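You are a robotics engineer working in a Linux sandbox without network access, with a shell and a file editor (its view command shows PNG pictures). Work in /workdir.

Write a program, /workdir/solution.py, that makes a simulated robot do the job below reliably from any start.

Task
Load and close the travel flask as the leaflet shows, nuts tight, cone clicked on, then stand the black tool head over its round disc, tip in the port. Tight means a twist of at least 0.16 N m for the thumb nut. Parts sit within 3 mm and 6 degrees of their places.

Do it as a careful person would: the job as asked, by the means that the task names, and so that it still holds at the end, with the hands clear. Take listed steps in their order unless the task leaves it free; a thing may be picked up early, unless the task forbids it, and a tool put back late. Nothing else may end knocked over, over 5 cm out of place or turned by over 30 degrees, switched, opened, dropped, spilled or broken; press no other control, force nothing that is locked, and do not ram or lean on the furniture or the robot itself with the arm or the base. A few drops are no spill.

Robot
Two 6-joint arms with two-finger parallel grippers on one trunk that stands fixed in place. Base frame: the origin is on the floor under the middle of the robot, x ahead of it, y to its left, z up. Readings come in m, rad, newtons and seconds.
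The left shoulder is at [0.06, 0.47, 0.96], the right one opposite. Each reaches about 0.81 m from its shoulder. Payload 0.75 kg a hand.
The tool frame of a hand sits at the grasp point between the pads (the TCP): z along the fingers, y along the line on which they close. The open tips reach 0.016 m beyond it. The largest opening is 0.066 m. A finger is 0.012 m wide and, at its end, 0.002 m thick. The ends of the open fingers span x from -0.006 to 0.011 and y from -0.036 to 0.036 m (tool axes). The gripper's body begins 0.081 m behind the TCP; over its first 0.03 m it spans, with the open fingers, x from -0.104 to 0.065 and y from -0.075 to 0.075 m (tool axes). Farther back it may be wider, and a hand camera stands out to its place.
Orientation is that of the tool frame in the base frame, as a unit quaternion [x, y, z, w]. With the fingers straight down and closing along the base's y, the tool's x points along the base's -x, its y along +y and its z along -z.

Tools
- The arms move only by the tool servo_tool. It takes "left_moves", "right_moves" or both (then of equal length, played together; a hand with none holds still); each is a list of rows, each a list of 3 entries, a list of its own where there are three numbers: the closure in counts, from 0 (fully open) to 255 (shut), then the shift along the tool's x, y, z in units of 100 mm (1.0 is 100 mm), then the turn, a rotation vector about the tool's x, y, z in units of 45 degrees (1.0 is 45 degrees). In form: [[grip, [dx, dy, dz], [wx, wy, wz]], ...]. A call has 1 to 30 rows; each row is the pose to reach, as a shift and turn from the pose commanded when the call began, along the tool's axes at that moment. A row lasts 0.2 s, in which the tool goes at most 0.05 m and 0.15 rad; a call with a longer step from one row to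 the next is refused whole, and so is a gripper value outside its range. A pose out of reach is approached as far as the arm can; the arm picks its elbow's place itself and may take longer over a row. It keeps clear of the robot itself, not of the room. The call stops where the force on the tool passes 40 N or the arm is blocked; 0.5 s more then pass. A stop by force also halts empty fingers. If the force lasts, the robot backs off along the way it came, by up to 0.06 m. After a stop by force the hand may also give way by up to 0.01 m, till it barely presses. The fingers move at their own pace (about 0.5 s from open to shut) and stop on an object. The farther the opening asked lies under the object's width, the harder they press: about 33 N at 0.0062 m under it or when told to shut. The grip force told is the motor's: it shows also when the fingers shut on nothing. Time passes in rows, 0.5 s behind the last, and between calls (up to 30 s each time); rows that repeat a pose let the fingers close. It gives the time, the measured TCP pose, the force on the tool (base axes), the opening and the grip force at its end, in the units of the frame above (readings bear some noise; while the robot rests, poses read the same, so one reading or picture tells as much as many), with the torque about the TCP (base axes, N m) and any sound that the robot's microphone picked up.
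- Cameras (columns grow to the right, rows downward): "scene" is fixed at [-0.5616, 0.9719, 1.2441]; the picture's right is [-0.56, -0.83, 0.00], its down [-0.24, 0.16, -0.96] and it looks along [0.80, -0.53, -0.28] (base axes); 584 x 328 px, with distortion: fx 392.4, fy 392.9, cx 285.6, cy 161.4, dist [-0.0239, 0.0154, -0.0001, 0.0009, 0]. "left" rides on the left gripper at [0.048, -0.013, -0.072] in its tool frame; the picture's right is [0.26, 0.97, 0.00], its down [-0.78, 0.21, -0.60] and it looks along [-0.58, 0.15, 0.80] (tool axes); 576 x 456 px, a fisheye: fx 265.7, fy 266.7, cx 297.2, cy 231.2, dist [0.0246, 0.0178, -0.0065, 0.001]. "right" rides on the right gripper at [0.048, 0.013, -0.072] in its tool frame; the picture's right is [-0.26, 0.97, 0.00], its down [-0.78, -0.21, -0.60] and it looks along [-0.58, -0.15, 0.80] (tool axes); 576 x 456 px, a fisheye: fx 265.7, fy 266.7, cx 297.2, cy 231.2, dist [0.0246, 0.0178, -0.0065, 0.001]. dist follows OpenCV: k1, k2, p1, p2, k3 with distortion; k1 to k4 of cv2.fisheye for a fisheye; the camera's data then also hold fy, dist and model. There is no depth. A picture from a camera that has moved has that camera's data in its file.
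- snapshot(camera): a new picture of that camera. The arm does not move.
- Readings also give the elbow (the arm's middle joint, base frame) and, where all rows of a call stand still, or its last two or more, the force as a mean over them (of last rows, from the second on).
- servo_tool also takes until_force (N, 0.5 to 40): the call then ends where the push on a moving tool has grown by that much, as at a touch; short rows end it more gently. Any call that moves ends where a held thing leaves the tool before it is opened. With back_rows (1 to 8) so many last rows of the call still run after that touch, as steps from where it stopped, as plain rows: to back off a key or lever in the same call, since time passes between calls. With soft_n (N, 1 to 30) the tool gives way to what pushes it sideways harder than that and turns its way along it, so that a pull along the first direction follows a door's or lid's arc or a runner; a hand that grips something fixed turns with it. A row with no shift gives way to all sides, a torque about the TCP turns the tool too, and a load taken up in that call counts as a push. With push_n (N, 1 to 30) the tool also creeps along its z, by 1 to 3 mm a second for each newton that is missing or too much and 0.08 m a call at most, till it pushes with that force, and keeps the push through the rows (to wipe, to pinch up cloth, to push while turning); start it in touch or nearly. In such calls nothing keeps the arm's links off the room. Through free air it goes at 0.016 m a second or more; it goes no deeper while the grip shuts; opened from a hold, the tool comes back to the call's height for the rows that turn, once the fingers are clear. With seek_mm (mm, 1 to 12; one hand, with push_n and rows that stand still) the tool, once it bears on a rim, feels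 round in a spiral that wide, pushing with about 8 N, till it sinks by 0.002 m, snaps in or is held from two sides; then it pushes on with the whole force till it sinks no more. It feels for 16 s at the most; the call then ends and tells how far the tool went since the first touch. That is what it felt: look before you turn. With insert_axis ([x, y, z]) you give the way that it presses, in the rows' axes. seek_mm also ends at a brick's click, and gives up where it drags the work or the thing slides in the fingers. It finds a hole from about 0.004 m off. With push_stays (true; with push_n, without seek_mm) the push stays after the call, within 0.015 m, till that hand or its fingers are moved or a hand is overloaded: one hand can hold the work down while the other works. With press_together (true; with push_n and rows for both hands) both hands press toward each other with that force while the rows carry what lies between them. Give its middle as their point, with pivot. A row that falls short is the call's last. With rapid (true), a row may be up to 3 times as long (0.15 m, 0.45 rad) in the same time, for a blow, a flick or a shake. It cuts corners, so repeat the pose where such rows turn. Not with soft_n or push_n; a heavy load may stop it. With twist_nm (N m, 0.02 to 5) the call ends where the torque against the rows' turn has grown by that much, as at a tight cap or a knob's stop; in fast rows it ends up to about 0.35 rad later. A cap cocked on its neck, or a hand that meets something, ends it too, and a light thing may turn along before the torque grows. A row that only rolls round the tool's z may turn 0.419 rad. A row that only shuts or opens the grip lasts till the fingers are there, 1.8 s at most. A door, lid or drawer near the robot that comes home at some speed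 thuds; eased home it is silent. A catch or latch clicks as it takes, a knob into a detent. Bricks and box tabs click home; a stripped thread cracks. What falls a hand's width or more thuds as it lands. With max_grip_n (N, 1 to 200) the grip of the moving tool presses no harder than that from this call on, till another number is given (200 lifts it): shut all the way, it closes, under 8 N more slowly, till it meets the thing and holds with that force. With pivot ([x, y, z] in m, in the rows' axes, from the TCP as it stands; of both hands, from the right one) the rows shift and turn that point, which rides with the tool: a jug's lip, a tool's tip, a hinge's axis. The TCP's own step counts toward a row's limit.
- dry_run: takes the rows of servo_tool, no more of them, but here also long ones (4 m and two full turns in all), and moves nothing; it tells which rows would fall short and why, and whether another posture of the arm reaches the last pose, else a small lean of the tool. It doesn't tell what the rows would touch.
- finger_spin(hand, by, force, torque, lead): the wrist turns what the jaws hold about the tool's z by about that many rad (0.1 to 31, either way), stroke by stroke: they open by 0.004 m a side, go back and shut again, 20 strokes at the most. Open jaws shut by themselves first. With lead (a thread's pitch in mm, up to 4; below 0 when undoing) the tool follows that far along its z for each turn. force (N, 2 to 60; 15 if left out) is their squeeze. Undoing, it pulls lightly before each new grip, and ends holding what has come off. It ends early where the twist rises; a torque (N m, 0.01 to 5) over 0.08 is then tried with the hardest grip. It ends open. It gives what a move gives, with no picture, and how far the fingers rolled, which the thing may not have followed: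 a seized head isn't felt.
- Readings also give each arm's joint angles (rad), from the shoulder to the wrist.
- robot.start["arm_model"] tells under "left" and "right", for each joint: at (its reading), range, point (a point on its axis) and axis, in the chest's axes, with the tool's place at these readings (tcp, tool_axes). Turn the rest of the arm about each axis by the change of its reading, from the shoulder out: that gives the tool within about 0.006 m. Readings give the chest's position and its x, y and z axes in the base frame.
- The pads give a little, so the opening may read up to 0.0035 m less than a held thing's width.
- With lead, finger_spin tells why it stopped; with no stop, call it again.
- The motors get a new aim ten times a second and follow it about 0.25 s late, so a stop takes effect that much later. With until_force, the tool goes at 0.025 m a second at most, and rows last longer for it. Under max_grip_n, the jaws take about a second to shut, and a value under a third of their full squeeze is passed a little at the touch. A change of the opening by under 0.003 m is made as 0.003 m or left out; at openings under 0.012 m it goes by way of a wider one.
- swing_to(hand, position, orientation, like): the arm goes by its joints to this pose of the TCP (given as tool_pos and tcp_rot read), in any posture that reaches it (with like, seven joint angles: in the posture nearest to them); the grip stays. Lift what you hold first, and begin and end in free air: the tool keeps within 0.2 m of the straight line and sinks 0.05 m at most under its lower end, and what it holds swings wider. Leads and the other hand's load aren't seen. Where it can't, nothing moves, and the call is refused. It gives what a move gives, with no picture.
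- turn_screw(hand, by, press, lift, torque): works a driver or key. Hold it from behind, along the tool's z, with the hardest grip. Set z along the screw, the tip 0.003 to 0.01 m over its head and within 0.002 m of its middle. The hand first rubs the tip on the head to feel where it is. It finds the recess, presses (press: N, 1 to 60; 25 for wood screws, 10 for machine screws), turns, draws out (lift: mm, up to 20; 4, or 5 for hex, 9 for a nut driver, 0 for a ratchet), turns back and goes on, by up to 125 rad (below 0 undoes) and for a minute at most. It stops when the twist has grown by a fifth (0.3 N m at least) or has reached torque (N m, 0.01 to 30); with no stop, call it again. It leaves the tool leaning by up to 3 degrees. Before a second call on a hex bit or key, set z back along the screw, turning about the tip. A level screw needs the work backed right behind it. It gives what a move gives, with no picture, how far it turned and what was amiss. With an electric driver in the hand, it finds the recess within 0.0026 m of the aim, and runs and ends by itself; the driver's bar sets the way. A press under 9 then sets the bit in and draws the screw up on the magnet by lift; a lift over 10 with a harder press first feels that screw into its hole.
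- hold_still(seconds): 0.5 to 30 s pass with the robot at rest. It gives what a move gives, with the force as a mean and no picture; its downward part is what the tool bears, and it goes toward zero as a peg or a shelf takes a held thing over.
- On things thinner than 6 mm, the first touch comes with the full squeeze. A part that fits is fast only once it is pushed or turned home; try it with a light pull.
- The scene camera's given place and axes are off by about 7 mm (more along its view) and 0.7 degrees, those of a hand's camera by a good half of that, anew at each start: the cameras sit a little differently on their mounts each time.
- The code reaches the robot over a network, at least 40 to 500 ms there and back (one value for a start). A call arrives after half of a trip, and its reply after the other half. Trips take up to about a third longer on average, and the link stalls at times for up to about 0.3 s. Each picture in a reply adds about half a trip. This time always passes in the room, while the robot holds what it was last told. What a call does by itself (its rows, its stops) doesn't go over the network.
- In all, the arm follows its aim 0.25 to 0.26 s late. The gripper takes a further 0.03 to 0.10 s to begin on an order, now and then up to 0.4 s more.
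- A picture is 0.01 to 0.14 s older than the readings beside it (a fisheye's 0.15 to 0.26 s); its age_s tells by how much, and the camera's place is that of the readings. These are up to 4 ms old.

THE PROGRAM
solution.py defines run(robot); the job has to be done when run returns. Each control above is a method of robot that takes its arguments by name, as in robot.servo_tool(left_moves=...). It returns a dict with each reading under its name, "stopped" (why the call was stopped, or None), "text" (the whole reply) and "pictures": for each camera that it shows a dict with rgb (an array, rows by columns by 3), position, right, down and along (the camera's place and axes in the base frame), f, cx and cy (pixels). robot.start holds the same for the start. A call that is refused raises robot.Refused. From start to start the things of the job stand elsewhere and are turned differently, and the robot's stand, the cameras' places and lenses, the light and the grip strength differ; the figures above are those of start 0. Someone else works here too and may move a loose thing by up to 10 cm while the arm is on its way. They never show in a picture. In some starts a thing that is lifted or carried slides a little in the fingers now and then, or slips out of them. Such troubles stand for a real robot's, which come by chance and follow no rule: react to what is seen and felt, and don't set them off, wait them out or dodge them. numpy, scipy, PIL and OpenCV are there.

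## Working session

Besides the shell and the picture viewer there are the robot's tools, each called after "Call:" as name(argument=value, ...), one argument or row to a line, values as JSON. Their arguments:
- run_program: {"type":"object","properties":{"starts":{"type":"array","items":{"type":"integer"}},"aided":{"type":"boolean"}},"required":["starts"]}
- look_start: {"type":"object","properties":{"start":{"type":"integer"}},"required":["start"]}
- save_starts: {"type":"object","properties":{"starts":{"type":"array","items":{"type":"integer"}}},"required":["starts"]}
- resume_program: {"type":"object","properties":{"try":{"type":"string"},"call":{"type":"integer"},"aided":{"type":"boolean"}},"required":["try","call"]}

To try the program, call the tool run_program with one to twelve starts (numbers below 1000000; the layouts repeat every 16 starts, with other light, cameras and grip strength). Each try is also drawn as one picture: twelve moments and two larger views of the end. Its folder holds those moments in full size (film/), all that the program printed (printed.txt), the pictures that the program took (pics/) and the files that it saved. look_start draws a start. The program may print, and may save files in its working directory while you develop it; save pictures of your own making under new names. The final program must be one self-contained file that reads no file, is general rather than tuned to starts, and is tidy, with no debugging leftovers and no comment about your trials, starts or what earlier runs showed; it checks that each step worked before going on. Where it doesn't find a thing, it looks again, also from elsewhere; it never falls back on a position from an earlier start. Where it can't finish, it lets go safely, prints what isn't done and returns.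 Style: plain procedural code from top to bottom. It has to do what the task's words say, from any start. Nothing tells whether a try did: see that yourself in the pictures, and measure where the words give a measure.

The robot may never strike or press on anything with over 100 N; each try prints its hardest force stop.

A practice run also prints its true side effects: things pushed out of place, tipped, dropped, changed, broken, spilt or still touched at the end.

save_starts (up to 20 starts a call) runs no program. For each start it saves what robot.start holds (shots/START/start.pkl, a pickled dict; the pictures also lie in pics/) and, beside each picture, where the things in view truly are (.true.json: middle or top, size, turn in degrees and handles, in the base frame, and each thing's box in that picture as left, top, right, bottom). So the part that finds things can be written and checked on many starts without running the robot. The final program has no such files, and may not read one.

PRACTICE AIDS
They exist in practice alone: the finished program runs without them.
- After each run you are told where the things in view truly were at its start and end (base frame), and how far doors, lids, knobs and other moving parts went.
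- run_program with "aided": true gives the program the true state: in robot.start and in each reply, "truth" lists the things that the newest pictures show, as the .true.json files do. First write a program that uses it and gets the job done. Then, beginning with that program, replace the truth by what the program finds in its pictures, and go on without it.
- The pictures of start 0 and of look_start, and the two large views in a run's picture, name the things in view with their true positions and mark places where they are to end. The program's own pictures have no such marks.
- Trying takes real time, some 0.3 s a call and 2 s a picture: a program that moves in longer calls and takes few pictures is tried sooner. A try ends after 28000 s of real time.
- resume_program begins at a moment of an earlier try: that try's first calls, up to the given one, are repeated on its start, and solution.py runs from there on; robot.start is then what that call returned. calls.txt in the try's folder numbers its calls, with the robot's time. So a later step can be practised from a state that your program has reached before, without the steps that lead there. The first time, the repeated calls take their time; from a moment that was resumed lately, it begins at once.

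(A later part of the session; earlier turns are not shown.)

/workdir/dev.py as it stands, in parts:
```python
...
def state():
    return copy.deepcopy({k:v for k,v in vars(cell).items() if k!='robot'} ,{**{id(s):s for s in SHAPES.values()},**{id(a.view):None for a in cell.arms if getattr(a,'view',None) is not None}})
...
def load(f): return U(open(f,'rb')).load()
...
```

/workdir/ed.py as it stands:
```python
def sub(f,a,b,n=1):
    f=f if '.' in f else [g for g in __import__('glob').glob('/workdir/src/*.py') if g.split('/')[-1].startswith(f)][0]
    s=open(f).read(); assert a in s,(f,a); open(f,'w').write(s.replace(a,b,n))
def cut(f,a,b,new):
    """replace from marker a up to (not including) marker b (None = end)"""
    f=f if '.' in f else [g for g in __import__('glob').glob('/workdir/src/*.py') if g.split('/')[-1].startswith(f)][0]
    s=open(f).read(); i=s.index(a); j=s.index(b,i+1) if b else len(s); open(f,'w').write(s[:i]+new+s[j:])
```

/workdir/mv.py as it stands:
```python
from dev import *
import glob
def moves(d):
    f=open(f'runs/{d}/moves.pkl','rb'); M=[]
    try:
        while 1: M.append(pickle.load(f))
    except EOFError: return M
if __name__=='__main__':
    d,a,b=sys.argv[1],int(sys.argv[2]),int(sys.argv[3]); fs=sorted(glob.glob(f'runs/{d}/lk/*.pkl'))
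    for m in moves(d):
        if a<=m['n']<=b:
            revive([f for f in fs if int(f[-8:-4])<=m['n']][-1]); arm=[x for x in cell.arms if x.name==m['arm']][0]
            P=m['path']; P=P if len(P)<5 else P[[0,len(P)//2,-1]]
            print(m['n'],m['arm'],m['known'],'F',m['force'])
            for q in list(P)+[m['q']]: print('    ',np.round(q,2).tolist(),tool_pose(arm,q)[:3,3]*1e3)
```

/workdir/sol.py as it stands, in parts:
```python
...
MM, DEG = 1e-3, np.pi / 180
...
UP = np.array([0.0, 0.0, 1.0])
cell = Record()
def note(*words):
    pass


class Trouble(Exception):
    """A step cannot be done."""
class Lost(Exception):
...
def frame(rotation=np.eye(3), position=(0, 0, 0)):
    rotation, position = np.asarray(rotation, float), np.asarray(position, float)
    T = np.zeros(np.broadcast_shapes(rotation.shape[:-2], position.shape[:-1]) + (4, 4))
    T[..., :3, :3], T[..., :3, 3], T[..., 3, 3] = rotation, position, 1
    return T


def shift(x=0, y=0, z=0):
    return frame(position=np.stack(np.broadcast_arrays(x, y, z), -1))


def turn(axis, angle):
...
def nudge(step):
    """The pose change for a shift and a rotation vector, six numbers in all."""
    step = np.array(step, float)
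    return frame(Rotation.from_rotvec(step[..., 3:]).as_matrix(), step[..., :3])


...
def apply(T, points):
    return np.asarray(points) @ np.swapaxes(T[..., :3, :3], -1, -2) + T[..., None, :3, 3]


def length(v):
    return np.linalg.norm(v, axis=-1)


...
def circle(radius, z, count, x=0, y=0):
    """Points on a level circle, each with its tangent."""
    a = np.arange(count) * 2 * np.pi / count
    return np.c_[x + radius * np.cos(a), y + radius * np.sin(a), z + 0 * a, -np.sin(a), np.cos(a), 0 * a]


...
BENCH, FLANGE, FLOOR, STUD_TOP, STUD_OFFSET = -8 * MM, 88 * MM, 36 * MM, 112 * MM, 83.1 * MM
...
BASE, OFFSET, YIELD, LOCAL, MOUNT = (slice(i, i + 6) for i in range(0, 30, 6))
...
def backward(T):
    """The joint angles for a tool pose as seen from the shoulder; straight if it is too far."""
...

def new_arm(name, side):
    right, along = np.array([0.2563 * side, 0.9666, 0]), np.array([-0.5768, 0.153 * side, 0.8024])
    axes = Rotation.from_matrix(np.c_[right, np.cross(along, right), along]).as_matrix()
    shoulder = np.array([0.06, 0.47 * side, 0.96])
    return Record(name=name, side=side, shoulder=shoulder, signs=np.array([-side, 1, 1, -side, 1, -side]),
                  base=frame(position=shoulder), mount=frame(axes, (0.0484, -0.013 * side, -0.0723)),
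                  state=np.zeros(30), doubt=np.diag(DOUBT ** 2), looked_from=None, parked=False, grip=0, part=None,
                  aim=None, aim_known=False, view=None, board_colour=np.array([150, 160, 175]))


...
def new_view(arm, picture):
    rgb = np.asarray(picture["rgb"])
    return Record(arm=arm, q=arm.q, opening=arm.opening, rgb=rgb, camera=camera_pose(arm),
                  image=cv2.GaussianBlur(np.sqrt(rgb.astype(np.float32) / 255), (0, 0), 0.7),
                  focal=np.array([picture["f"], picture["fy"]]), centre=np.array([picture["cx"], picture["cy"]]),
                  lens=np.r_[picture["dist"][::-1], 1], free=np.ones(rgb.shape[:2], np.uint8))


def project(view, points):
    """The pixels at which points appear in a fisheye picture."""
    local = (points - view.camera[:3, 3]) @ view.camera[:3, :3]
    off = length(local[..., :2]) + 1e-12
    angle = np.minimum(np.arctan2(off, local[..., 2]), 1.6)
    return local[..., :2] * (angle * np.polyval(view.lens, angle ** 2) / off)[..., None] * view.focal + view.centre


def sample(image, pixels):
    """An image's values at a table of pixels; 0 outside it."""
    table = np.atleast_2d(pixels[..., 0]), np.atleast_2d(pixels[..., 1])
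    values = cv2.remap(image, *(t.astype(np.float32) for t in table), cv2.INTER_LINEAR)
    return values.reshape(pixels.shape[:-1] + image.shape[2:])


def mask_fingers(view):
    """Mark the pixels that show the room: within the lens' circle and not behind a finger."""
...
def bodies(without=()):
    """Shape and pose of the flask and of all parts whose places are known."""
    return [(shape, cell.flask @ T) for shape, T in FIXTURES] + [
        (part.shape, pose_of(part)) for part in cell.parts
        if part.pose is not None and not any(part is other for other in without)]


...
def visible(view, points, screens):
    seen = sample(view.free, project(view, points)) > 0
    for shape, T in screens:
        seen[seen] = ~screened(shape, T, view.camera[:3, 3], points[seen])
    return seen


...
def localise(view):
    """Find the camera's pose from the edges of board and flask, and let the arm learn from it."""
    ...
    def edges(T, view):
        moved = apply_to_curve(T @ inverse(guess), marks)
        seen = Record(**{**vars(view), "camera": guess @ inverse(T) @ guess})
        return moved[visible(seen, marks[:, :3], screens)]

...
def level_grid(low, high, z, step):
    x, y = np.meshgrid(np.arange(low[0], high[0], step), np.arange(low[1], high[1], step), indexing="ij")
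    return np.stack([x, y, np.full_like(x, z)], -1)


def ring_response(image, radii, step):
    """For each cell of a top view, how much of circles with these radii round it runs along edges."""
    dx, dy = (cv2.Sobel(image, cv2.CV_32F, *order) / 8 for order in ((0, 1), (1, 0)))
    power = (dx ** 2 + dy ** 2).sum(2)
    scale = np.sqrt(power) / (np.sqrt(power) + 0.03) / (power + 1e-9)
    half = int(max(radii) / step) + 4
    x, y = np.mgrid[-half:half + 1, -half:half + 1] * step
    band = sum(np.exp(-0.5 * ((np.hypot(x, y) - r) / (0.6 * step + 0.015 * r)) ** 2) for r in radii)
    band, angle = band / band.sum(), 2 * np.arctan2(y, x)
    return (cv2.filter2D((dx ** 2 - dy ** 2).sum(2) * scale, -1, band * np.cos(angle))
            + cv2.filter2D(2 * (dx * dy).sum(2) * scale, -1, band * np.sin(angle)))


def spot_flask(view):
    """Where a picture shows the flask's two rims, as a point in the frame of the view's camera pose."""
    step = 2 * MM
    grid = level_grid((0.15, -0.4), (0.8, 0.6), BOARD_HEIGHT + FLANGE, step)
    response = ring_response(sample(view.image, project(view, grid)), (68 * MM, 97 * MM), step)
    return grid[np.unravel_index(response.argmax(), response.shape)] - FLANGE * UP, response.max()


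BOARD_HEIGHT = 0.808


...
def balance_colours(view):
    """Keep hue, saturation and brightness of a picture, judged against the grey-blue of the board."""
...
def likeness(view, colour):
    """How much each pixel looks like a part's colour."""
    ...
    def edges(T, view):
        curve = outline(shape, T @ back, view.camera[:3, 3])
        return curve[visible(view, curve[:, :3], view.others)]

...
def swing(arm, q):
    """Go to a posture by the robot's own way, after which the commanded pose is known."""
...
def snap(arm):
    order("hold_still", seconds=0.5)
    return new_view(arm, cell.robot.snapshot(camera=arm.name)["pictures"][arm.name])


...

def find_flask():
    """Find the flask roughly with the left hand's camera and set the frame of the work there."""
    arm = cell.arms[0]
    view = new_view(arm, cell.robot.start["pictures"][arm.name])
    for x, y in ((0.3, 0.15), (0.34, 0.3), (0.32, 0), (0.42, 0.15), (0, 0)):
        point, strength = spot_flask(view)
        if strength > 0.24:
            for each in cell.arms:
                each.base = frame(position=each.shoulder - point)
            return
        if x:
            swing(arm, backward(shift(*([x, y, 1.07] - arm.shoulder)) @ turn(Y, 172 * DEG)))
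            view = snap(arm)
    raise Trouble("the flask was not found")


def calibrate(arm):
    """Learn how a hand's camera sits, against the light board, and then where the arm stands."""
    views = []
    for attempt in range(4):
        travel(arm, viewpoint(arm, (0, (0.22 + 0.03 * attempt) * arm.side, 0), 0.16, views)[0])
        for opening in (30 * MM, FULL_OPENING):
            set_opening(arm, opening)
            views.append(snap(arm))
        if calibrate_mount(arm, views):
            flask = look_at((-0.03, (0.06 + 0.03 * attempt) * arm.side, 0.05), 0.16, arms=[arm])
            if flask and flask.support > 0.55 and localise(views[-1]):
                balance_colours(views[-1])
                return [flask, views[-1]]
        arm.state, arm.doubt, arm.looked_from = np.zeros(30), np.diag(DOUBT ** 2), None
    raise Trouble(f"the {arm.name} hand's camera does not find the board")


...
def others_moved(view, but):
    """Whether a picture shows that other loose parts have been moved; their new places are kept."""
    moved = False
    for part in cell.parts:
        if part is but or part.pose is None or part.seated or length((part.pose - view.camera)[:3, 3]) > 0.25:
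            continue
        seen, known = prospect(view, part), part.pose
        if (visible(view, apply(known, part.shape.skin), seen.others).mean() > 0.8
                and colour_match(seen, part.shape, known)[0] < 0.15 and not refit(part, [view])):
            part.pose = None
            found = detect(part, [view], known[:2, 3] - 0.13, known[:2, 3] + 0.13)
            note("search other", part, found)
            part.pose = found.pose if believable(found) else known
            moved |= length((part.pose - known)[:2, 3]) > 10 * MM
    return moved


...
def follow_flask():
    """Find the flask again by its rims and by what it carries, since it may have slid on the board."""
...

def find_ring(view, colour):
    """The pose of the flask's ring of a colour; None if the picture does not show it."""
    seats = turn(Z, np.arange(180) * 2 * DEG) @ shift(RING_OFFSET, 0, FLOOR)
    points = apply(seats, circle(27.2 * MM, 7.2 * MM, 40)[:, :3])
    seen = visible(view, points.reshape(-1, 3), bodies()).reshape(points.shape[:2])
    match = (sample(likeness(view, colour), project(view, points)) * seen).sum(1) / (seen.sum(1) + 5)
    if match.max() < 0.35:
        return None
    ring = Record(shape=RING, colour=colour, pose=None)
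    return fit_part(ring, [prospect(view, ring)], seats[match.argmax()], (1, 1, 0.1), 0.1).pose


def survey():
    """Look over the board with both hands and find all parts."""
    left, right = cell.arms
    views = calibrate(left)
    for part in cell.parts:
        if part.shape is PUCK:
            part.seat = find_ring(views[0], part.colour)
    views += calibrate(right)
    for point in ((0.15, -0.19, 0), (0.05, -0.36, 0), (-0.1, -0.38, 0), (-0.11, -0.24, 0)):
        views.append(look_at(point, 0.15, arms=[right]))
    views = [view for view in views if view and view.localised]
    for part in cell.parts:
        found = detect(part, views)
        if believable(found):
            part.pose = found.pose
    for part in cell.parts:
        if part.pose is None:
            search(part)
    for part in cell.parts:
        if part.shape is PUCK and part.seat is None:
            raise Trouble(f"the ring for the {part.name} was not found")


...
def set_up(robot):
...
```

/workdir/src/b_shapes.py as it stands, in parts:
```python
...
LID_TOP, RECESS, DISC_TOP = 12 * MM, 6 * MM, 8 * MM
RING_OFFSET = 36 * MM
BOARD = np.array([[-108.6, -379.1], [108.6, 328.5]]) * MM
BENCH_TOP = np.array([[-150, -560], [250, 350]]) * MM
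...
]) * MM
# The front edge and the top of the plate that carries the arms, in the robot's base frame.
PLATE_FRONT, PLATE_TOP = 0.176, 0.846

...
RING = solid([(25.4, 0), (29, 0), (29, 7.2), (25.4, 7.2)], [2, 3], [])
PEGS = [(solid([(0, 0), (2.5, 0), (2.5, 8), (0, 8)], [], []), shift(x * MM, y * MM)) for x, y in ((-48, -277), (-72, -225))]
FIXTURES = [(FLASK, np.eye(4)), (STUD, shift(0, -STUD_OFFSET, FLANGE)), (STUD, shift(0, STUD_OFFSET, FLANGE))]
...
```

View /workdir/v/a.jpg

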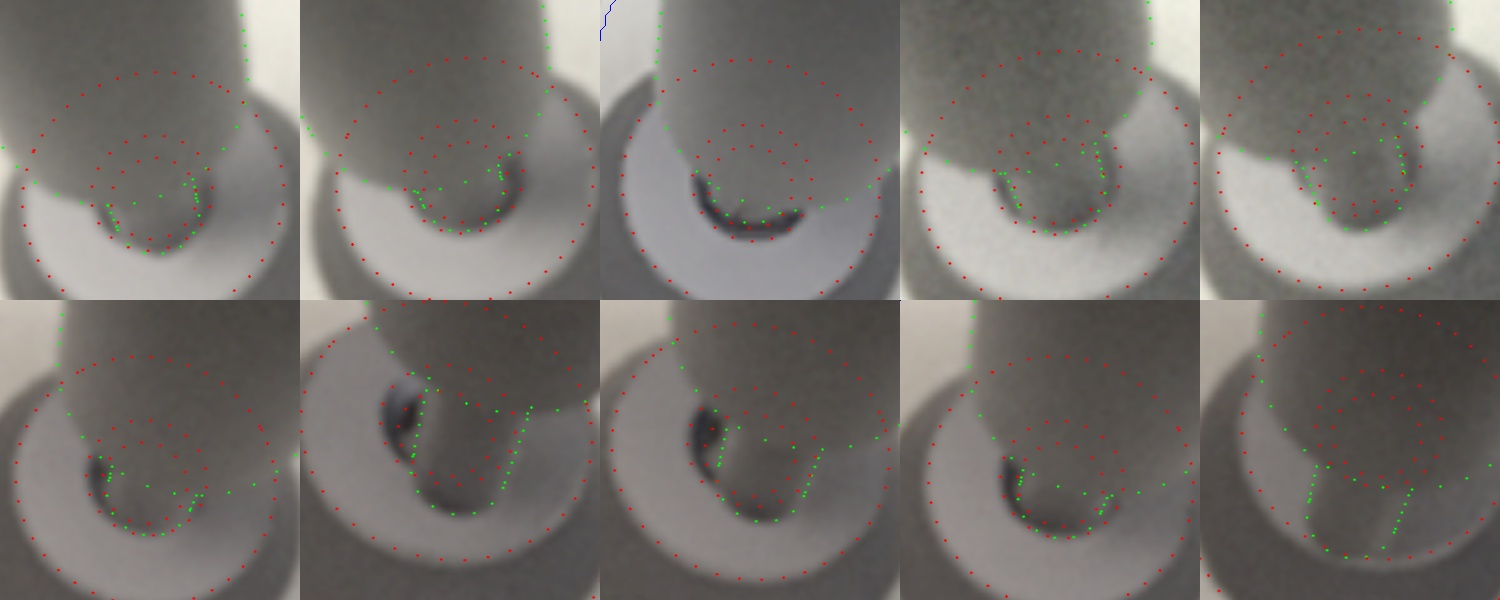

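Call:
save_starts(
  starts=[50,100,101,102,103,104,105,106,107,108,109,110,111,112,113,114,115,116,122,130],
)

```text
shots/50: start.pkl, pics/000_scene.true.json, pics/000_right.true.json, pics/000_left.true.json
shots/100: start.pkl, pics/000_scene.true.json, pics/000_right.true.json, pics/000_left.true.json
shots/101: start.pkl, pics/000_scene.true.json, pics/000_right.true.json, pics/000_left.true.json
shots/102: start.pkl, pics/000_scene.true.json, pics/000_right.true.json, pics/000_left.true.json
shots/103: start.pkl, pics/000_scene.true.json, pics/000_right.true.json, pics/000_left.true.json
shots/104: start.pkl, pics/000_scene.true.json, pics/000_right.true.json, pics/000_left.true.json
shots/105: start.pkl, pics/000_scene.true.json, pics/000_right.true.json, pics/000_left.true.json
shots/106: start.pkl, pics/000_scene.true.json, pics/000_right.true.json, pics/000_left.true.json
shots/107: start.pkl, pics/000_scene.true.json, pics/000_right.true.json, pics/000_left.true.json
shots/108: start.pkl, pics/000_scene.true.json, pics/000_right.true.json, pics/000_left.true.json
shots/109: start.pkl, pics/000_scene.true.json, pics/000_right.true.json, pics/000_left.true.json
shots/110: start.pkl, pics/000_scene.true.json, pics/000_right.true.json, pics/000_left.true.json
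shots/111: start.pkl, pics/000_scene.true.json, pics/000_right.true.json, pics/000_left.true.json
shots/112: start.pkl, pics/000_scene.true.json, pics/000_right.true.json, pics/000_left.true.json
shots/113: start.pkl, pics/000_scene.true.json, pics/000_right.true.json, pics/000_left.true.json
shots/114: start.pkl, pics/000_scene.true.json, pics/000_right.true.json, pics/000_left.true.json
shots/115: start.pkl, pics/000_scene.true.json, pics/000_right.true.json, pics/000_left.true.json
shots/116: start.pkl, pics/000_scene.true.json, pics/000_right.true.json, pics/000_left.true.json
shots/122: start.pkl, pics/000_scene.true.json, pics/000_right.true.json, pics/000_left.true.json
shots/130: start.pkl, pics/000_scene.true.json, pics/000_right.true.json, pics/000_left.true.json
```

```bash
cd /workdir
ls shots; grep -l spot_flask *.py
```

```text
0
1
10
100
101
102
103
104
105
106
107
108
109
11
110
111
112
113
114
115
116
12
122
13
130
14
15
16
17
18
2
3
4
5
50
5001
6
7
8
9
sol.py
t1.py
t2.py
t5.py
```

```bash
cd /workdir; cat > t21.py <<'E'
from dev import *
import glob,json,sol
np.set_printoptions(precision=2)
FL={0:(.415,.18),3:(.415,.18),5:(.415,.18),6:(.415,.18),9:(.415,.18),11:(.415,.18),13:(.415,.18),1:(.415,.08),12:(.415,.08),2:(.515,.08),10:(.515,.08),4:(.465,.13),7:(.465,.08),8:(.465,.18),14:(.465,.18),15:(.465,.18)}
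ims=[]
for s in sorted(int(x) for x in os.listdir('shots')):
    st=pickle.load(open(f'shots/{s}/start.pkl','rb')); set_up(Record(start=st)); arm=cell.arms[0]; v=new_view(arm,st['pictures']['left']); mask_fingers(v)
    t=[x for c in('left','scene','right') for x in json.load(open(f'shots/{s}/pics/000_{c}.true.json')) if x['name']=='travel flask'][0]['centre'][:2]
    step=2*MM; grid=level_grid((0.15,-0.4),(0.8,0.6),BOARD_HEIGHT+FLANGE,step); im=sample(v.image,project(v,grid))
    a,b=(ring_response(im,(r*MM,),step) for r in(68,97)); near=length(grid[...,:2]-t)<.04
    o=[]
    for R in (ring_response(im,(68*MM,97*MM),step),np.minimum(a,b)):
        o+= [R[near].max(),R[~near].max()]
    at=np.unravel_index(np.where(near,np.minimum(a,b),0).argmax(),a.shape)
    print(s,np.array(t)-FL[s%16],np.array(o),(grid[at][:2]-t)*1e3,np.array(st['left_tool_pos']))
    ims.append(cv2.resize(v.rgb[...,::-1],None,fx=.33,fy=.33,interpolation=cv2.INTER_AREA))
ims=ims[-24:]; cv2.imwrite('v/a.jpg',np.vstack([np.hstack(ims[k:k+8]) for k in range(0,24,8)]))
E
export OMP_NUM_THREADS=1; python3 t21.py
```

```text
Traceback (most recent call last):
  File "/workdir/t21.py", line 8, in <module>
    t=[x for c in('left','scene','right') for x in json.load(open(f'shots/{s}/pics/000_{c}.true.json')) if x['name']=='travel flask'][0]['centre'][:2]
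                                                                                                           ~^^^^^^^^
TypeError: string indices must be integers, not 'str'
```

View /workdir/v/a.jpg

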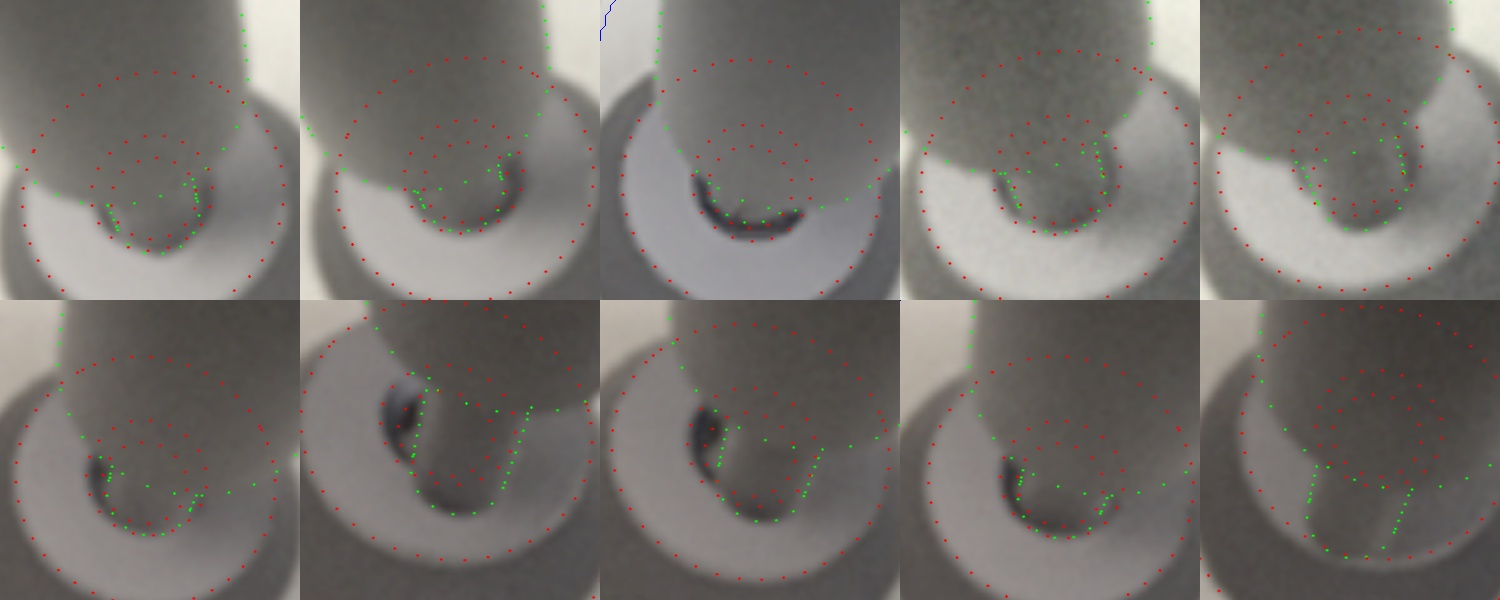

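```bash
cd /workdir; head -c 200 shots/50/pics/000_left.true.json; echo; sed -i "s/\.true\.json')) if/.true.json'))['things'] if/" t21.py; export OMP_NUM_THREADS=1; python3 t21.py
```

```text
{"time_s": 0.0, "things": [{"name": "orange mini puck", "centre": [0.515, -0.26, 0.83], "size": [0.05, 0.05, 0.044], "yaw": -90.0, "tilt": 0, "foot_top_z": [0.808, 0.852]}, {"name": "purple mini puck"
0 [0. 0.] [0.4  0.24 0.39 0.23] [-7. -4.] [0.28 0.09 1.05]
1 [0. 0.] [0.37 0.26 0.37 0.25] [-15. -28.] [ 0.29 -0.    1.05]
2 [0. 0.] [0.34 0.24 0.33 0.23] [-15.  -2.] [0.29 0.04 1.05]
3 [0. 0.] [0.37 0.24 0.36 0.24] [ 13. -14.] [0.27 0.11 1.08]
4 [0. 0.] [0.51 0.24 0.49 0.23] [-11.   2.] [0.28 0.07 1.05]
5 [0. 0.] [0.38 0.19 0.34 0.18] [ 5. 12.] [0.28 0.08 1.05]
6 [0. 0.] [0.52 0.24 0.5  0.23] [  7. -12.] [0.27 0.1  1.1 ]
7 [0. 0.] [0.51 0.25 0.48 0.24] [-1. 10.] [0.29 0.02 1.05]
8 [0. 0.] [0.33 0.22 0.32 0.2 ] [21. -8.] [0.27 0.09 1.05]
9 [0. 0.] [0.49 0.25 0.48 0.2 ] [ 5. -2.] [0.33 0.13 1.05]
10 [0. 0.] [0.42 0.2  0.39 0.2 ] [1. 4.] [0.28 0.05 1.05]
11 [0. 0.] [0.4  0.19 0.37 0.18] [7. 8.] [0.33 0.13 1.05]
12 [0. 0.] [0.45 0.22 0.44 0.18] [ 7. -4.] [0.29 0.   1.05]
13 [0. 0.] [0.38 0.2  0.37 0.18] [1. 6.] [0.28 0.06 1.08]
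14 [0. 0.] [0.32 0.27 0.29 0.27] [-25.   6.] [0.28 0.09 1.05]
15 [0. 0.] [0.45 0.26 0.41 0.26] [-19.   0.] [0.28 0.09 1.05]
16 [0. 0.] [0.43 0.2  0.41 0.18] [1. 0.] [0.28 0.08 1.05]
17 [0. 0.] [0.42 0.26 0.39 0.26] [-17. -24.] [ 0.29 -0.    1.05]
18 [0. 0.] [0.33 0.29 0.29 0.27] [-31.  -2.] [0.29 0.03 1.05]
50 [0. 0.] [0.02 0.25 0.   0.22] [-7. 34.] [0.38 0.64 1.04]
100 [0. 0.] [0.44 0.25 0.4  0.23] [-15.  -2.] [0.28 0.07 1.07]
101 [0. 0.] [0.47 0.25 0.43 0.24] [-7. 14.] [0.26 0.12 1.1 ]
102 [0. 0.] [0.45 0.25 0.44 0.22] [ 13. -14.] [0.28 0.08 1.05]
103 [0. 0.] [0.4  0.22 0.38 0.21] [-9.  6.] [0.29 0.02 1.05]
104 [0. 0.] [0.29 0.34 0.29 0.34] [39.  2.] [0.28 0.08 1.08]
105 [0. 0.] [0.41 0.21 0.41 0.21] [ 3. 10.] [0.28 0.07 1.07]
106 [0. 0.] [0.47 0.22 0.45 0.21] [5. 6.] [0.28 0.06 1.09]
107 [0. 0.] [0.24 0.24 0.24 0.22] [35. 16.] [0.28 0.07 1.05]
108 [0. 0.] [0.49 0.21 0.48 0.19] [ 7. -6.] [0.29 0.04 1.05]
109 [0. 0.] [0.38 0.23 0.33 0.21] [1. 0.] [0.33 0.13 1.05]
110 [0. 0.] [0.38 0.27 0.36 0.22] [-15.  10.] [0.28 0.07 1.05]
111 [0. 0.] [0.48 0.27 0.44 0.25] [-15.  -6.] [0.33 0.13 1.05]
112 [0. 0.] [0.43 0.21 0.4  0.18] [-3.  0.] [0.28 0.07 1.05]
113 [0. 0.] [0.39 0.22 0.39 0.22] [-13. -18.] [0.29 0.04 1.05]
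114 [0. 0.] [0.35 0.32 0.31 0.23] [-35.  -2.] [0.29 0.05 1.09]
115 [0. 0.] [0.42 0.26 0.4  0.25] [  1. -22.] [0.28 0.08 1.05]
116 [0. 0.] [0.39 0.26 0.36 0.26] [-19.  -4.] [0.28 0.07 1.05]
122 [0. 0.] [0.51 0.21 0.5  0.2 ] [-1.  6.] [0.29 0.04 1.05]
130 [0. 0.] [0.33 0.26 0.29 0.25] [-17.   0.] [0.29 0.03 1.05]
5001 [0. 0.] [0.39 0.23 0.36 0.21] [3. 0.] [0.28 0.08 1.05]
```

View /workdir/v/a.jpg

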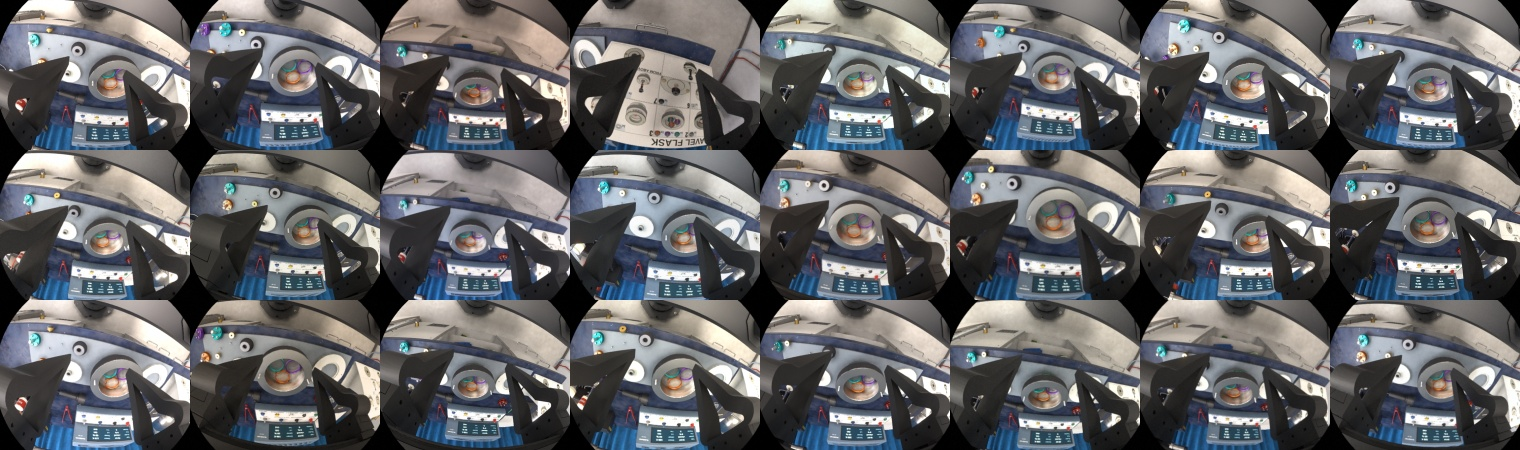

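```bash
cd /workdir; cat > t22.py <<'E'
from dev import *
import glob,json,sol
np.set_printoptions(precision=2)
for s in sorted(int(x) for x in os.listdir('shots')):
    st=pickle.load(open(f'shots/{s}/start.pkl','rb'))
    t=[x for c in('left','scene','right') for x in json.load(open(f'shots/{s}/pics/000_{c}.true.json'))['things'] if x['name']=='travel flask'][0]['centre'][:2]; o=[]
    for false in (0,1):
        set_up(Record(start=st)); arm=cell.arms[0]; v=new_view(arm,st['pictures']['left'])
        step=2*MM; grid=level_grid((0.15,-0.4),(0.8,0.6),BOARD_HEIGHT+FLANGE,step); im=sample(v.image,project(v,grid)); R=ring_response(im,(68*MM,97*MM),step)
        if false: R[length(grid[...,:2]-t)<.07]=0
        p=grid[np.unravel_index(R.argmax(),R.shape)]-FLANGE*UP
        for a in cell.arms: a.base=frame(position=a.shoulder-p)
        localise(v); o.append(v.support)
        if not false: e0=(p-np.r_[t,.808])*1e3; e1=(arm.shoulder-(arm.base@nudge(arm.state[BASE]))[:3,3]-np.r_[t,.808])*1e3; off=arm.state[OFFSET]/DEG
    print(s,np.array(o),e0.round(),e1.round(),off.round(1))
E
export OMP_NUM_THREADS=1; time python3 t22.py | sed 's/  */ /g'
```

```text
0 [0.75 0.4 ] [-7. -2. 0.] [-9. -4. 2.] [ 0.1 0.2 0.1 -0.1 -0.5 0.6]
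1 [0.72 0.57] [-17. -28. 0.] [-21. -12. -6.] [-0.5 -0. 0.9 1.4 2.1 1. ]
2 [0.74 0.74] [-29. -8. 0.] [-18. -9. 1.] [-0.7 0. 0.2 2.5 0. -1. ]
3 [0.76 0.49] [ 15. -14. 0.] [ 5. -3. -2.] [ 0.3 0.8 0.3 -0.1 0.7 -0.2]
4 [0.75 0.4 ] [-9. 2. 0.] [-5. -3. 2.] [-0.2 0. 0.1 1.4 -0.4 0.7]
5 [0.77 0.56] [ 3. 14. 0.] [9. 3. 4.] [ 0. -0.3 -0.3 -0.1 -1.6 -0. ]
6 [0.75 0.39] [ 7. -12. 0.] [12. 1. 1.] [ 0.3 0.3 -0.5 0.2 -1.1 -6.9]
7 [0.73 0.35] [-1. 10. 0.] [1. 1. 3.] [ 0.1 -0.1 -0.3 -0.5 -0.9 0.6]
8 [0.75 0.42] [ 13. -10. 0.] [ 4. -3. -4.] [ 0.4 0.1 -0.1 -2.2 1.1 -0.1]
9 [0.71 0.46] [5. 0. 0.] [ 2. -1. -2.] [ 0.1 -0.1 0. -0.9 0.6 1.1]
10 [0.72 0.44] [-1. 6. 0.] [-6. -0. 0.] [ 0.2 0.1 0.3 -0.5 0.2 2.8]
11 [0.72 0.48] [7. 8. 0.] [ 1. 0. -1.] [ 0.3 -0.2 -0.1 -2.8 0.1 2.6]
12 [0.76 0.5 ] [ 7. -4. 0.] [ 5. -1. -2.] [ 0.3 -0.4 -0.2 -2.1 0.5 -1.4]
13 [0.76 0.48] [1. 6. 0.] [-2. -1. -1.] [ 0.1 -0.3 0.1 -1.5 0.5 2.7]
14 [0.79 0.79] [-19. 8. 0.] [-11. -0. 0.] [-0.4 -0.4 0.2 1.3 0.2 1.4]
15 [0.75 0.41] [-19. 0. 0.] [-17. -1. -1.] [-0.3 -0.1 0.2 0.9 0.7 1.1]
16 [0.77 0.53] [ 1. -2. 0.] [ 2. -3. 1.] [-0. 0.1 0. 0.4 -0.3 0.1]
17 [0.71 0.58] [-15. -20. 0.] [-19. -11. -5.] [-0.3 -0.1 0.8 1.2 1.8 1.5]
18 [0.72 0.72] [-35. -10. 0.] [-21. -9. -0.] [-0.9 -0.2 0.1 2.6 0.3 -1.6]
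50 [0.49 0.49] [-43. 290. 0.] [-34. 301. -1.] [-0.4 -0.3 0.6 -0.1 0.7 0.4]
100 [0.77 0.56] [-13. 0. 0.] [-10. 1. -1.] [-0.3 -0.1 0.1 1.3 0.4 0. ]
101 [0.74 0.41] [-5. 14. 0.] [4. 3. 3.] [-0.1 -0.6 -0.4 0.1 -1.2 -0.6]
102 [0.75 0.33] [ 13. -14. 0.] [15. -0. 1.] [ 0.4 0.2 -0.6 -0.1 -1. -6.7]
103 [0.76 0.41] [-7. 6. 0.] [-0. -2. 1.] [-0.1 -0.5 -0.3 -0.1 -0.3 -0.3]
104 [0.78 0.43] [43. 2. 0.] [21. 5. -0.] [ 1. 0.7 0.2 -2.2 0.1 2.2]
105 [0.76 0.46] [ 3. 10. 0.] [ 1. 7. -1.] [ 0.1 -0.1 0. -0.9 0.3 1.3]
106 [0.76 0.83] [5. 6. 0.] [-1. 2. -1.] [ 0.1 0.1 0.3 -0.4 0.6 3.1]
107 [0.75 0.49] [35. 18. 0.] [19. 3. 2.] [ 1. 0.1 0.1 -3.2 -0.5 4.7]
108 [0.73 0.85] [ 7. -6. 0.] [ 4. -4. -2.] [ 0.4 -0.2 -0.2 -2.3 0.3 -1.3]
109 [0.67 0.45] [1. 0. 0.] [-4. -4. 1.] [ 0.1 0.2 0.2 -1.3 -0. 2.7]
110 [0.77 0.43] [-15. 10. 0.] [-10. 0. 2.] [-0.2 -0.2 0.1 0.8 -0.4 1.8]
111 [0.71 0.65] [-15. -6. 0.] [-14. -5. -0.] [-0.3 0.1 0.2 1.3 0.3 1. ]
112 [0.78 0.39] [-3. -2. 0.] [-3. -1. 1.] [-0.1 0.2 0.1 0.5 -0.1 0.1]
113 [0.7 0.62] [-13. -18. 0.] [-16. -7. -6.] [-0.4 -0.1 0.4 1.3 2.3 1.6]
114 [0.72 0.72] [-39. -2. 0.] [-26. -1. -1.] [-0.8 -0.3 0.1 2.4 0.6 -1.6]
115 [0.77 0.36] [ 3. -22. 0.] [ -4. -10. -2.] [ 0.2 0.6 0.2 -0.1 0.8 -1. ]
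116 [0.75 0.75] [-15. -2. 0.] [-11. -1. -1.] [-0.3 -0.1 0.1 1.4 0.5 -0.2]
122 [0.73 0.47] [-1. 8. 0.] [-5. 3. -1.] [ 0. -0. 0.3 -0.2 0.6 2.7]
130 [0.74 0.74] [-33. -8. 0.] [-22. -6. -1.] [-0.7 -0.1 0.2 2.2 0.4 -1.3]
5001 [0.74 0.46] [3. 0. 0.] [ 2. -2. -2.] [ 0. -0.3 -0.1 -0.8 0.6 0.8]
real	1m0.129s
user	0m59.919s
sys	0m0.169s
```

```bash
cd /workdir; python3 - <<'E'
from ed import *
cut('h','def find_flask():','def calibrate(arm):','''def find_rings(view):
    """Learn how the flask is turned and which ring has which puck's colour. Tells whether all three show."""
    pucks = [part for part in cell.parts if part.shape is PUCK]
    turns = turn(Z, np.arange(-60, 60) * DEG)
    points = apply(turns[:, None] @ SEATS, circle(27.2 * MM, RING.height, 40)[:, :3]).reshape(-1, 40, 3)
    seen = visible(view, points.reshape(-1, 3), bodies()).reshape(-1, 40)
    match = np.array([(sample(likeness(view, puck.colour), project(view, points)) * seen).sum(1) / (seen.sum(1) + 5)
                      for puck in pucks]).reshape(len(pucks), len(turns), len(SEATS))
    best = match.max(2).sum(0).argmax()
    seats = match[:, best].argmax(1)
    note("rings", None, f"{best - 60} {seats} {match[:, best].max(1) * 100}")
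    if len(set(seats)) < len(pucks) or match[:, best].max(1).min() < 0.2:
        return False
    cell.flask = turns[best]
    for puck, seat in zip(pucks, seats):
        puck.seat = SEATS[seat]
    return True


def shows_flask(view):
    """Set the frame of the work where a picture seems to show the flask. Tells whether all else fits."""
    origin = spot_flask(view)
    for arm in cell.arms:
        arm.base = frame(position=arm.shoulder - origin)
    if localise(view) and view.support > 0.6:
        balance_colours(view)
        if find_rings(view):
            return True
    for arm in cell.arms:
        arm.base = frame(position=arm.shoulder)
        forget(arm)
    return False


def find_flask():
    """Look for the flask with the left hand's camera, from where it is and then from place to place."""
    arm = cell.arms[0]
    if shows_flask(new_view(arm, cell.robot.start["pictures"][arm.name])):
        return
    for x, y in ((0.3, 0.1), (0.38, 0.16), (0.32, 0.26), (0.32, -0.02), (0.42, 0.06)):
        swing(arm, backward(shift(*([x, y, 1.08] - arm.shoulder)) @ turn(Y, 172 * DEG)))
        if shows_flask(snap(arm)):
            return
    raise Trouble("the flask was not found")


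''')
sub('h',"        arm.state, arm.doubt, arm.looked_from = np.zeros(30), np.diag(DOUBT ** 2), None\n","        forget(arm)\n")
cut('h','def find_ring(view, colour):','def survey():','')
sub('h','''    views = calibrate(left)
    for part in cell.parts:
        if part.shape is PUCK:
            part.seat = find_ring(views[0], part.colour)
''','''    views = calibrate(left)
    follow_flask()
    right.base = shift(*left.state[BASE][:3]) @ right.base
''')
sub('h','''    for part in cell.parts:
        if part.shape is PUCK and part.seat is None:
            raise Trouble(f"the ring for the {part.name} was not found")
''','')
sub('b',"RING_OFFSET = 36 * MM\n","")
sub('b',"PEGS = [","SEATS = turn(Z, np.arange(3) * 120 * DEG) @ shift(36 * MM, 0, FLOOR)\nPEGS = [")
cut('d','def spot_flask(view):','BOARD_HEIGHT = 0.808','''def spot_flask(view):
    """The point on the board under what looks most like the flask's two rims."""
    step = 2 * MM
    grid = level_grid((0.15, -0.4), (0.8, 0.6), BOARD_HEIGHT + FLANGE, step)
    image = sample(view.image, project(view, grid))
    response = np.minimum(ring_response(image, 68 * MM, step), ring_response(image, 97 * MM, step))
    return grid[np.unravel_index(response.argmax(), response.shape)] - FLANGE * UP
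''')
sub('d',"BOARD_HEIGHT = 0.808\n","")
sub('b',"# The front edge and the top of the plate that carries the arms, in the robot's base frame.\nPLATE_FRONT, PLATE_TOP = 0.176, 0.846","# In the robot's base frame: the board's top, and the front edge and top of the plate that carries the arms.\nBOARD_HEIGHT, PLATE_FRONT, PLATE_TOP = 0.808, 0.176, 0.846")
sub('d','''def ring_response(image, radii, step):
    """For each cell of a top view, how much of circles with these radii round it runs along edges."""''','''def ring_response(image, radius, step):
    """For each cell of a top view, how much of a circle round it runs along edges."""''')
sub('d',"half = int(max(radii) / step) + 4","half = int(radius / step) + 4")
sub('d',"band = sum(np.exp(-0.5 * ((np.hypot(x, y) - r) / (0.6 * step + 0.015 * r)) ** 2) for r in radii)","band = np.exp(-0.5 * ((np.hypot(x, y) - radius) / (0.6 * step + 0.015 * radius)) ** 2)")
cut('c','def new_arm(name, side):','@@END@@' if 0 else '    right, along =','''def forget(arm):
    arm.state, arm.doubt, arm.looked_from = np.zeros(30), np.diag(DOUBT ** 2), None


def new_arm(name, side):
''')
E
tail -14 src/c_*.py; cat ed.py
```

```text
def forget(arm):
    arm.state, arm.doubt, arm.looked_from = np.zeros(30), np.diag(DOUBT ** 2), None


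def new_arm(name, side):
    right, along = np.array([0.2563 * side, 0.9666, 0]), np.array([-0.5768, 0.153 * side, 0.8024])
    axes = Rotation.from_matrix(np.c_[right, np.cross(along, right), along]).as_matrix()
    shoulder = np.array([0.06, 0.47 * side, 0.96])
    return Record(name=name, side=side, shoulder=shoulder, signs=np.array([-side, 1, 1, -side, 1, -side]),
                  base=frame(position=shoulder), mount=frame(axes, (0.0484, -0.013 * side, -0.0723)),
                  state=np.zeros(30), doubt=np.diag(DOUBT ** 2), looked_from=None, parked=False, grip=0, part=None,
                  aim=None, aim_known=False, view=None, board_colour=np.array([150, 160, 175]))
def sub(f,a,b,n=1):
    f=f if '.' in f else [g for g in __import__('glob').glob('/workdir/src/*.py') if g.split('/')[-1].startswith(f)][0]
    s=open(f).read(); assert a in s,(f,a); open(f,'w').write(s.replace(a,b,n))
def cut(f,a,b,new):
    """replace from marker a up to (not including) marker b (None = end)"""
    f=f if '.' in f else [g for g in __import__('glob').glob('/workdir/src/*.py') if g.split('/')[-1].startswith(f)][0]
    s=open(f).read(); i=s.index(a); j=s.index(b,i+1) if b else len(s); open(f,'w').write(s[:i]+new+s[j:])
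```

```bash
cd /workdir; python3 -c "
import pickle
s=pickle.load(open('shots/50/start.pkl','rb'))
for h in('left','right'):
    m=s['arm_model'][h]; print([j['range'] for j in (m['joints'] if 'joints' in m else m)])
"; grep -h 'out of reach' runs/02[4-7]*/log.txt | sed 's/.*row [0-9]*: //' | cut -c1-60 | sort | uniq -c | sort -rn | head; ./R 027_start58 760 800 150 | cut -c1-150
```

```text
      2 the arm would meet the robot's body; short by 0.005 m and 0.
      2 joint 6 at its end (1 is at the shoulder); short by 0.004 m 
      1 the arm would meet the robot's body; short by 0.009 m and 0.
      1 the arm is stretched; short by 0.021 m and 0.017 rad)
      1 joint 6 at its end (1 is at the shoulder); short by 0.012 m 
      1 joint 6 at its end (1 is at the shoulder); short by 0.011 m 
      1 joint 6 at its end (1 is at the shoulder); short by 0.009 m 
      1 joint 6 at its end (1 is at the shoulder); short by 0.006 m 
      1 joint 6 at its end (1 is at the shoulder); short by 0.002 m 
766 refit tool head [185.4 -275.6 3.5] lean 83.9 az 88 sup 0.59 col 0.81 n 84 chg [-4. -4.8 -0.8 -1.6 1.5 0.] | t-e [1.2 -0.3 3.7] tilt 83
769 refit tool head [186. -275.7 3.] lean 83.4 az 88 sup 0.53 col 0.65 n 76 chg [0.6 0.5 -0.2 0.5 0.1 -0.] | t-e [0.5 -0.1 3.4] tilt 83
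771 grip tool head [0.6 0.8 0.3 -0.1 0.1 -0.1]
772 drag tool head 0.665 -38 to [122.6 -208.1 18.2]
773 ! servo_tool None | right hand out of reach, approached as far as the arm can: row 11 (row 11: joint 6 at its end (1 is at the shoulder); short by
774 ! servo_tool None | right hand out of reach, approached as far as the arm can: row 5 (row 5: joint 6 at its end (1 is at the shoulder); short by 0
776 ! servo_tool None | right hand out of reach, approached as far as the arm can: row 3 (row 3: joint 6 at its end (1 is at the shoulder); short by 0
776 plan tool head 1 last False cost 4.26 to [-69.9 -180.1 9.3] 83 lean 31
781 refit tool head [39.3 -313. 8.3] lean 82.5 az 52 sup 0.20 col 0.10 n 240 chg [3. 1.2 -2. 1. -2.2 0.] | t-e [74.9 65.3 -3.5] tilt 83
781 search tool head [112.2 -263.4 0.3] lean 80.0 az 57 sup 0.34 col 0.53 n 107
785 search tool head [131.5 -257.5 3.9] lean 83.2 az 65 sup 0.57 col 0.75 n 98
789 refit tool head [132. -257.2 3.] lean 83.7 az 65 sup 0.53 col 0.68 n 101 chg [0.7 0.7 0.4 -0.4 0.3 -0.] | t-e [-0.6 -1.2 3.8] tilt 83
792 refit tool head [130.6 -257.7 6.7] lean 85.3 az 64 sup 0.51 col 0.59 n 94 chg [-2.5 -3.1 -0.6 -1.2 1.4 0.] | t-e [-0.6 -0.4 2.7] tilt 83
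794 grip tool head [-0.1 0.2 0. 0.1 0.3 0.2]
795 drag tool head 0.669 -15 to [125.4 -203.5 17.7]
799 plan tool head 1 last False cost 4.22 to [-5. -153.2 9.5] 83 lean 30Traceback (most recent call last):
  File "<string>", line 5, in <module>
    m=s['arm_model'][h]; print([j['range'] for j in (m['joints'] if 'joints' in m else m)])
                                ~^^^^^^^^^
TypeError: string indices must be integers, not 'str'
```

```bash
cd /workdir; python3 -c "
import pickle
s=pickle.load(open('shots/50/start.pkl','rb'))
print(str(s['arm_model']['right'])[:1100])
"; python3 mv.py 027_start58 772 776
```

```text
{'at': [0.86359, 0.03351, 0.0, 1.34914, -0.00209, 1.77727, 0.85853], 'range': [[-3.05433, 3.05433], [-1.81514, 1.22173], [0.0, 0.0], [0.03491, 3.10669], [-3.05433, 3.05433], [-1.8326, 2.19911], [-3.05433, 3.05433]], 'point': [[0.06, -0.47, -0.048], [0.06, -0.47, 0.0], [0.06, -0.47, 0.0], [0.1052, -0.4171, 0.2978], [0.2328, -0.2678, 0.3353], [0.2967, -0.1931, 0.354], [0.2956, -0.1947, 0.2493]], 'axis': [[0.0, 0.0, 1.0], [-0.7601, 0.6498, 0.0], [0.0, 0.0, 0.0], [-0.7601, 0.6498, 0.0], [0.6383, 0.7467, 0.1871], [-0.7599, 0.6501, -0.002], [-0.0103, -0.0152, -0.9998]], 'slides': [False, False, False, False, False, False, False], 'tcp': [0.2947, -0.1962, 0.1543], 'tool_axes': [[-0.9999, -0.0037, 0.0096], [-0.0039, 0.9999, -0.0151], [-0.0095, -0.0152, -0.9998]]}
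773 right False F [-11.4  -8.3   1.9]
     [0.48, 1.02, 0.89, -0.27, 0.53, 2.3] [ 180.5 -252.    14.5]
     [0.61, 0.97, 0.94, -0.67, 0.72, 2.97] [ 142.9 -235.4   25.5]
     [0.69, 0.71, 1.45, -0.95, 0.81, -2.68] [  48.3 -287.6   25.5]
     [0.63, 0.99, 0.91, -0.7, 0.79, 3.05] [ 135.6 -232.2   21. ]
774 right False F [11.3  7.9 -2.6]
     [0.63, 0.99, 0.91, -0.7, 0.79, 3.05] [ 135.6 -232.2   21. ]
     [0.67, 0.81, 1.27, -0.88, 0.78, -2.87] [  82.7 -265.4   21. ]
     [0.69, 0.72, 1.45, -0.95, 0.81, -2.67] [  47.4 -287.5   21. ]
     [0.64, 0.99, 0.9, -0.69, 0.8, 3.05] [ 134.5 -231.5   20.9]
776 right False F [11.3  8.6 -3.2]
     [0.64, 0.99, 0.9, -0.7, 0.8, 3.06] [ 133.7 -230.9   21.2]
     [0.66, 0.91, 1.01, -0.71, 0.8, 3.09] [ 116.  -228.7   41.5]
     [0.68, 0.85, 1.06, -0.72, 0.81, 3.11] [ 104.3 -227.2   55.1]
     [0.65, 0.93, 0.95, -0.69, 0.81, 3.06] [ 123.8 -226.9   40.8]
```

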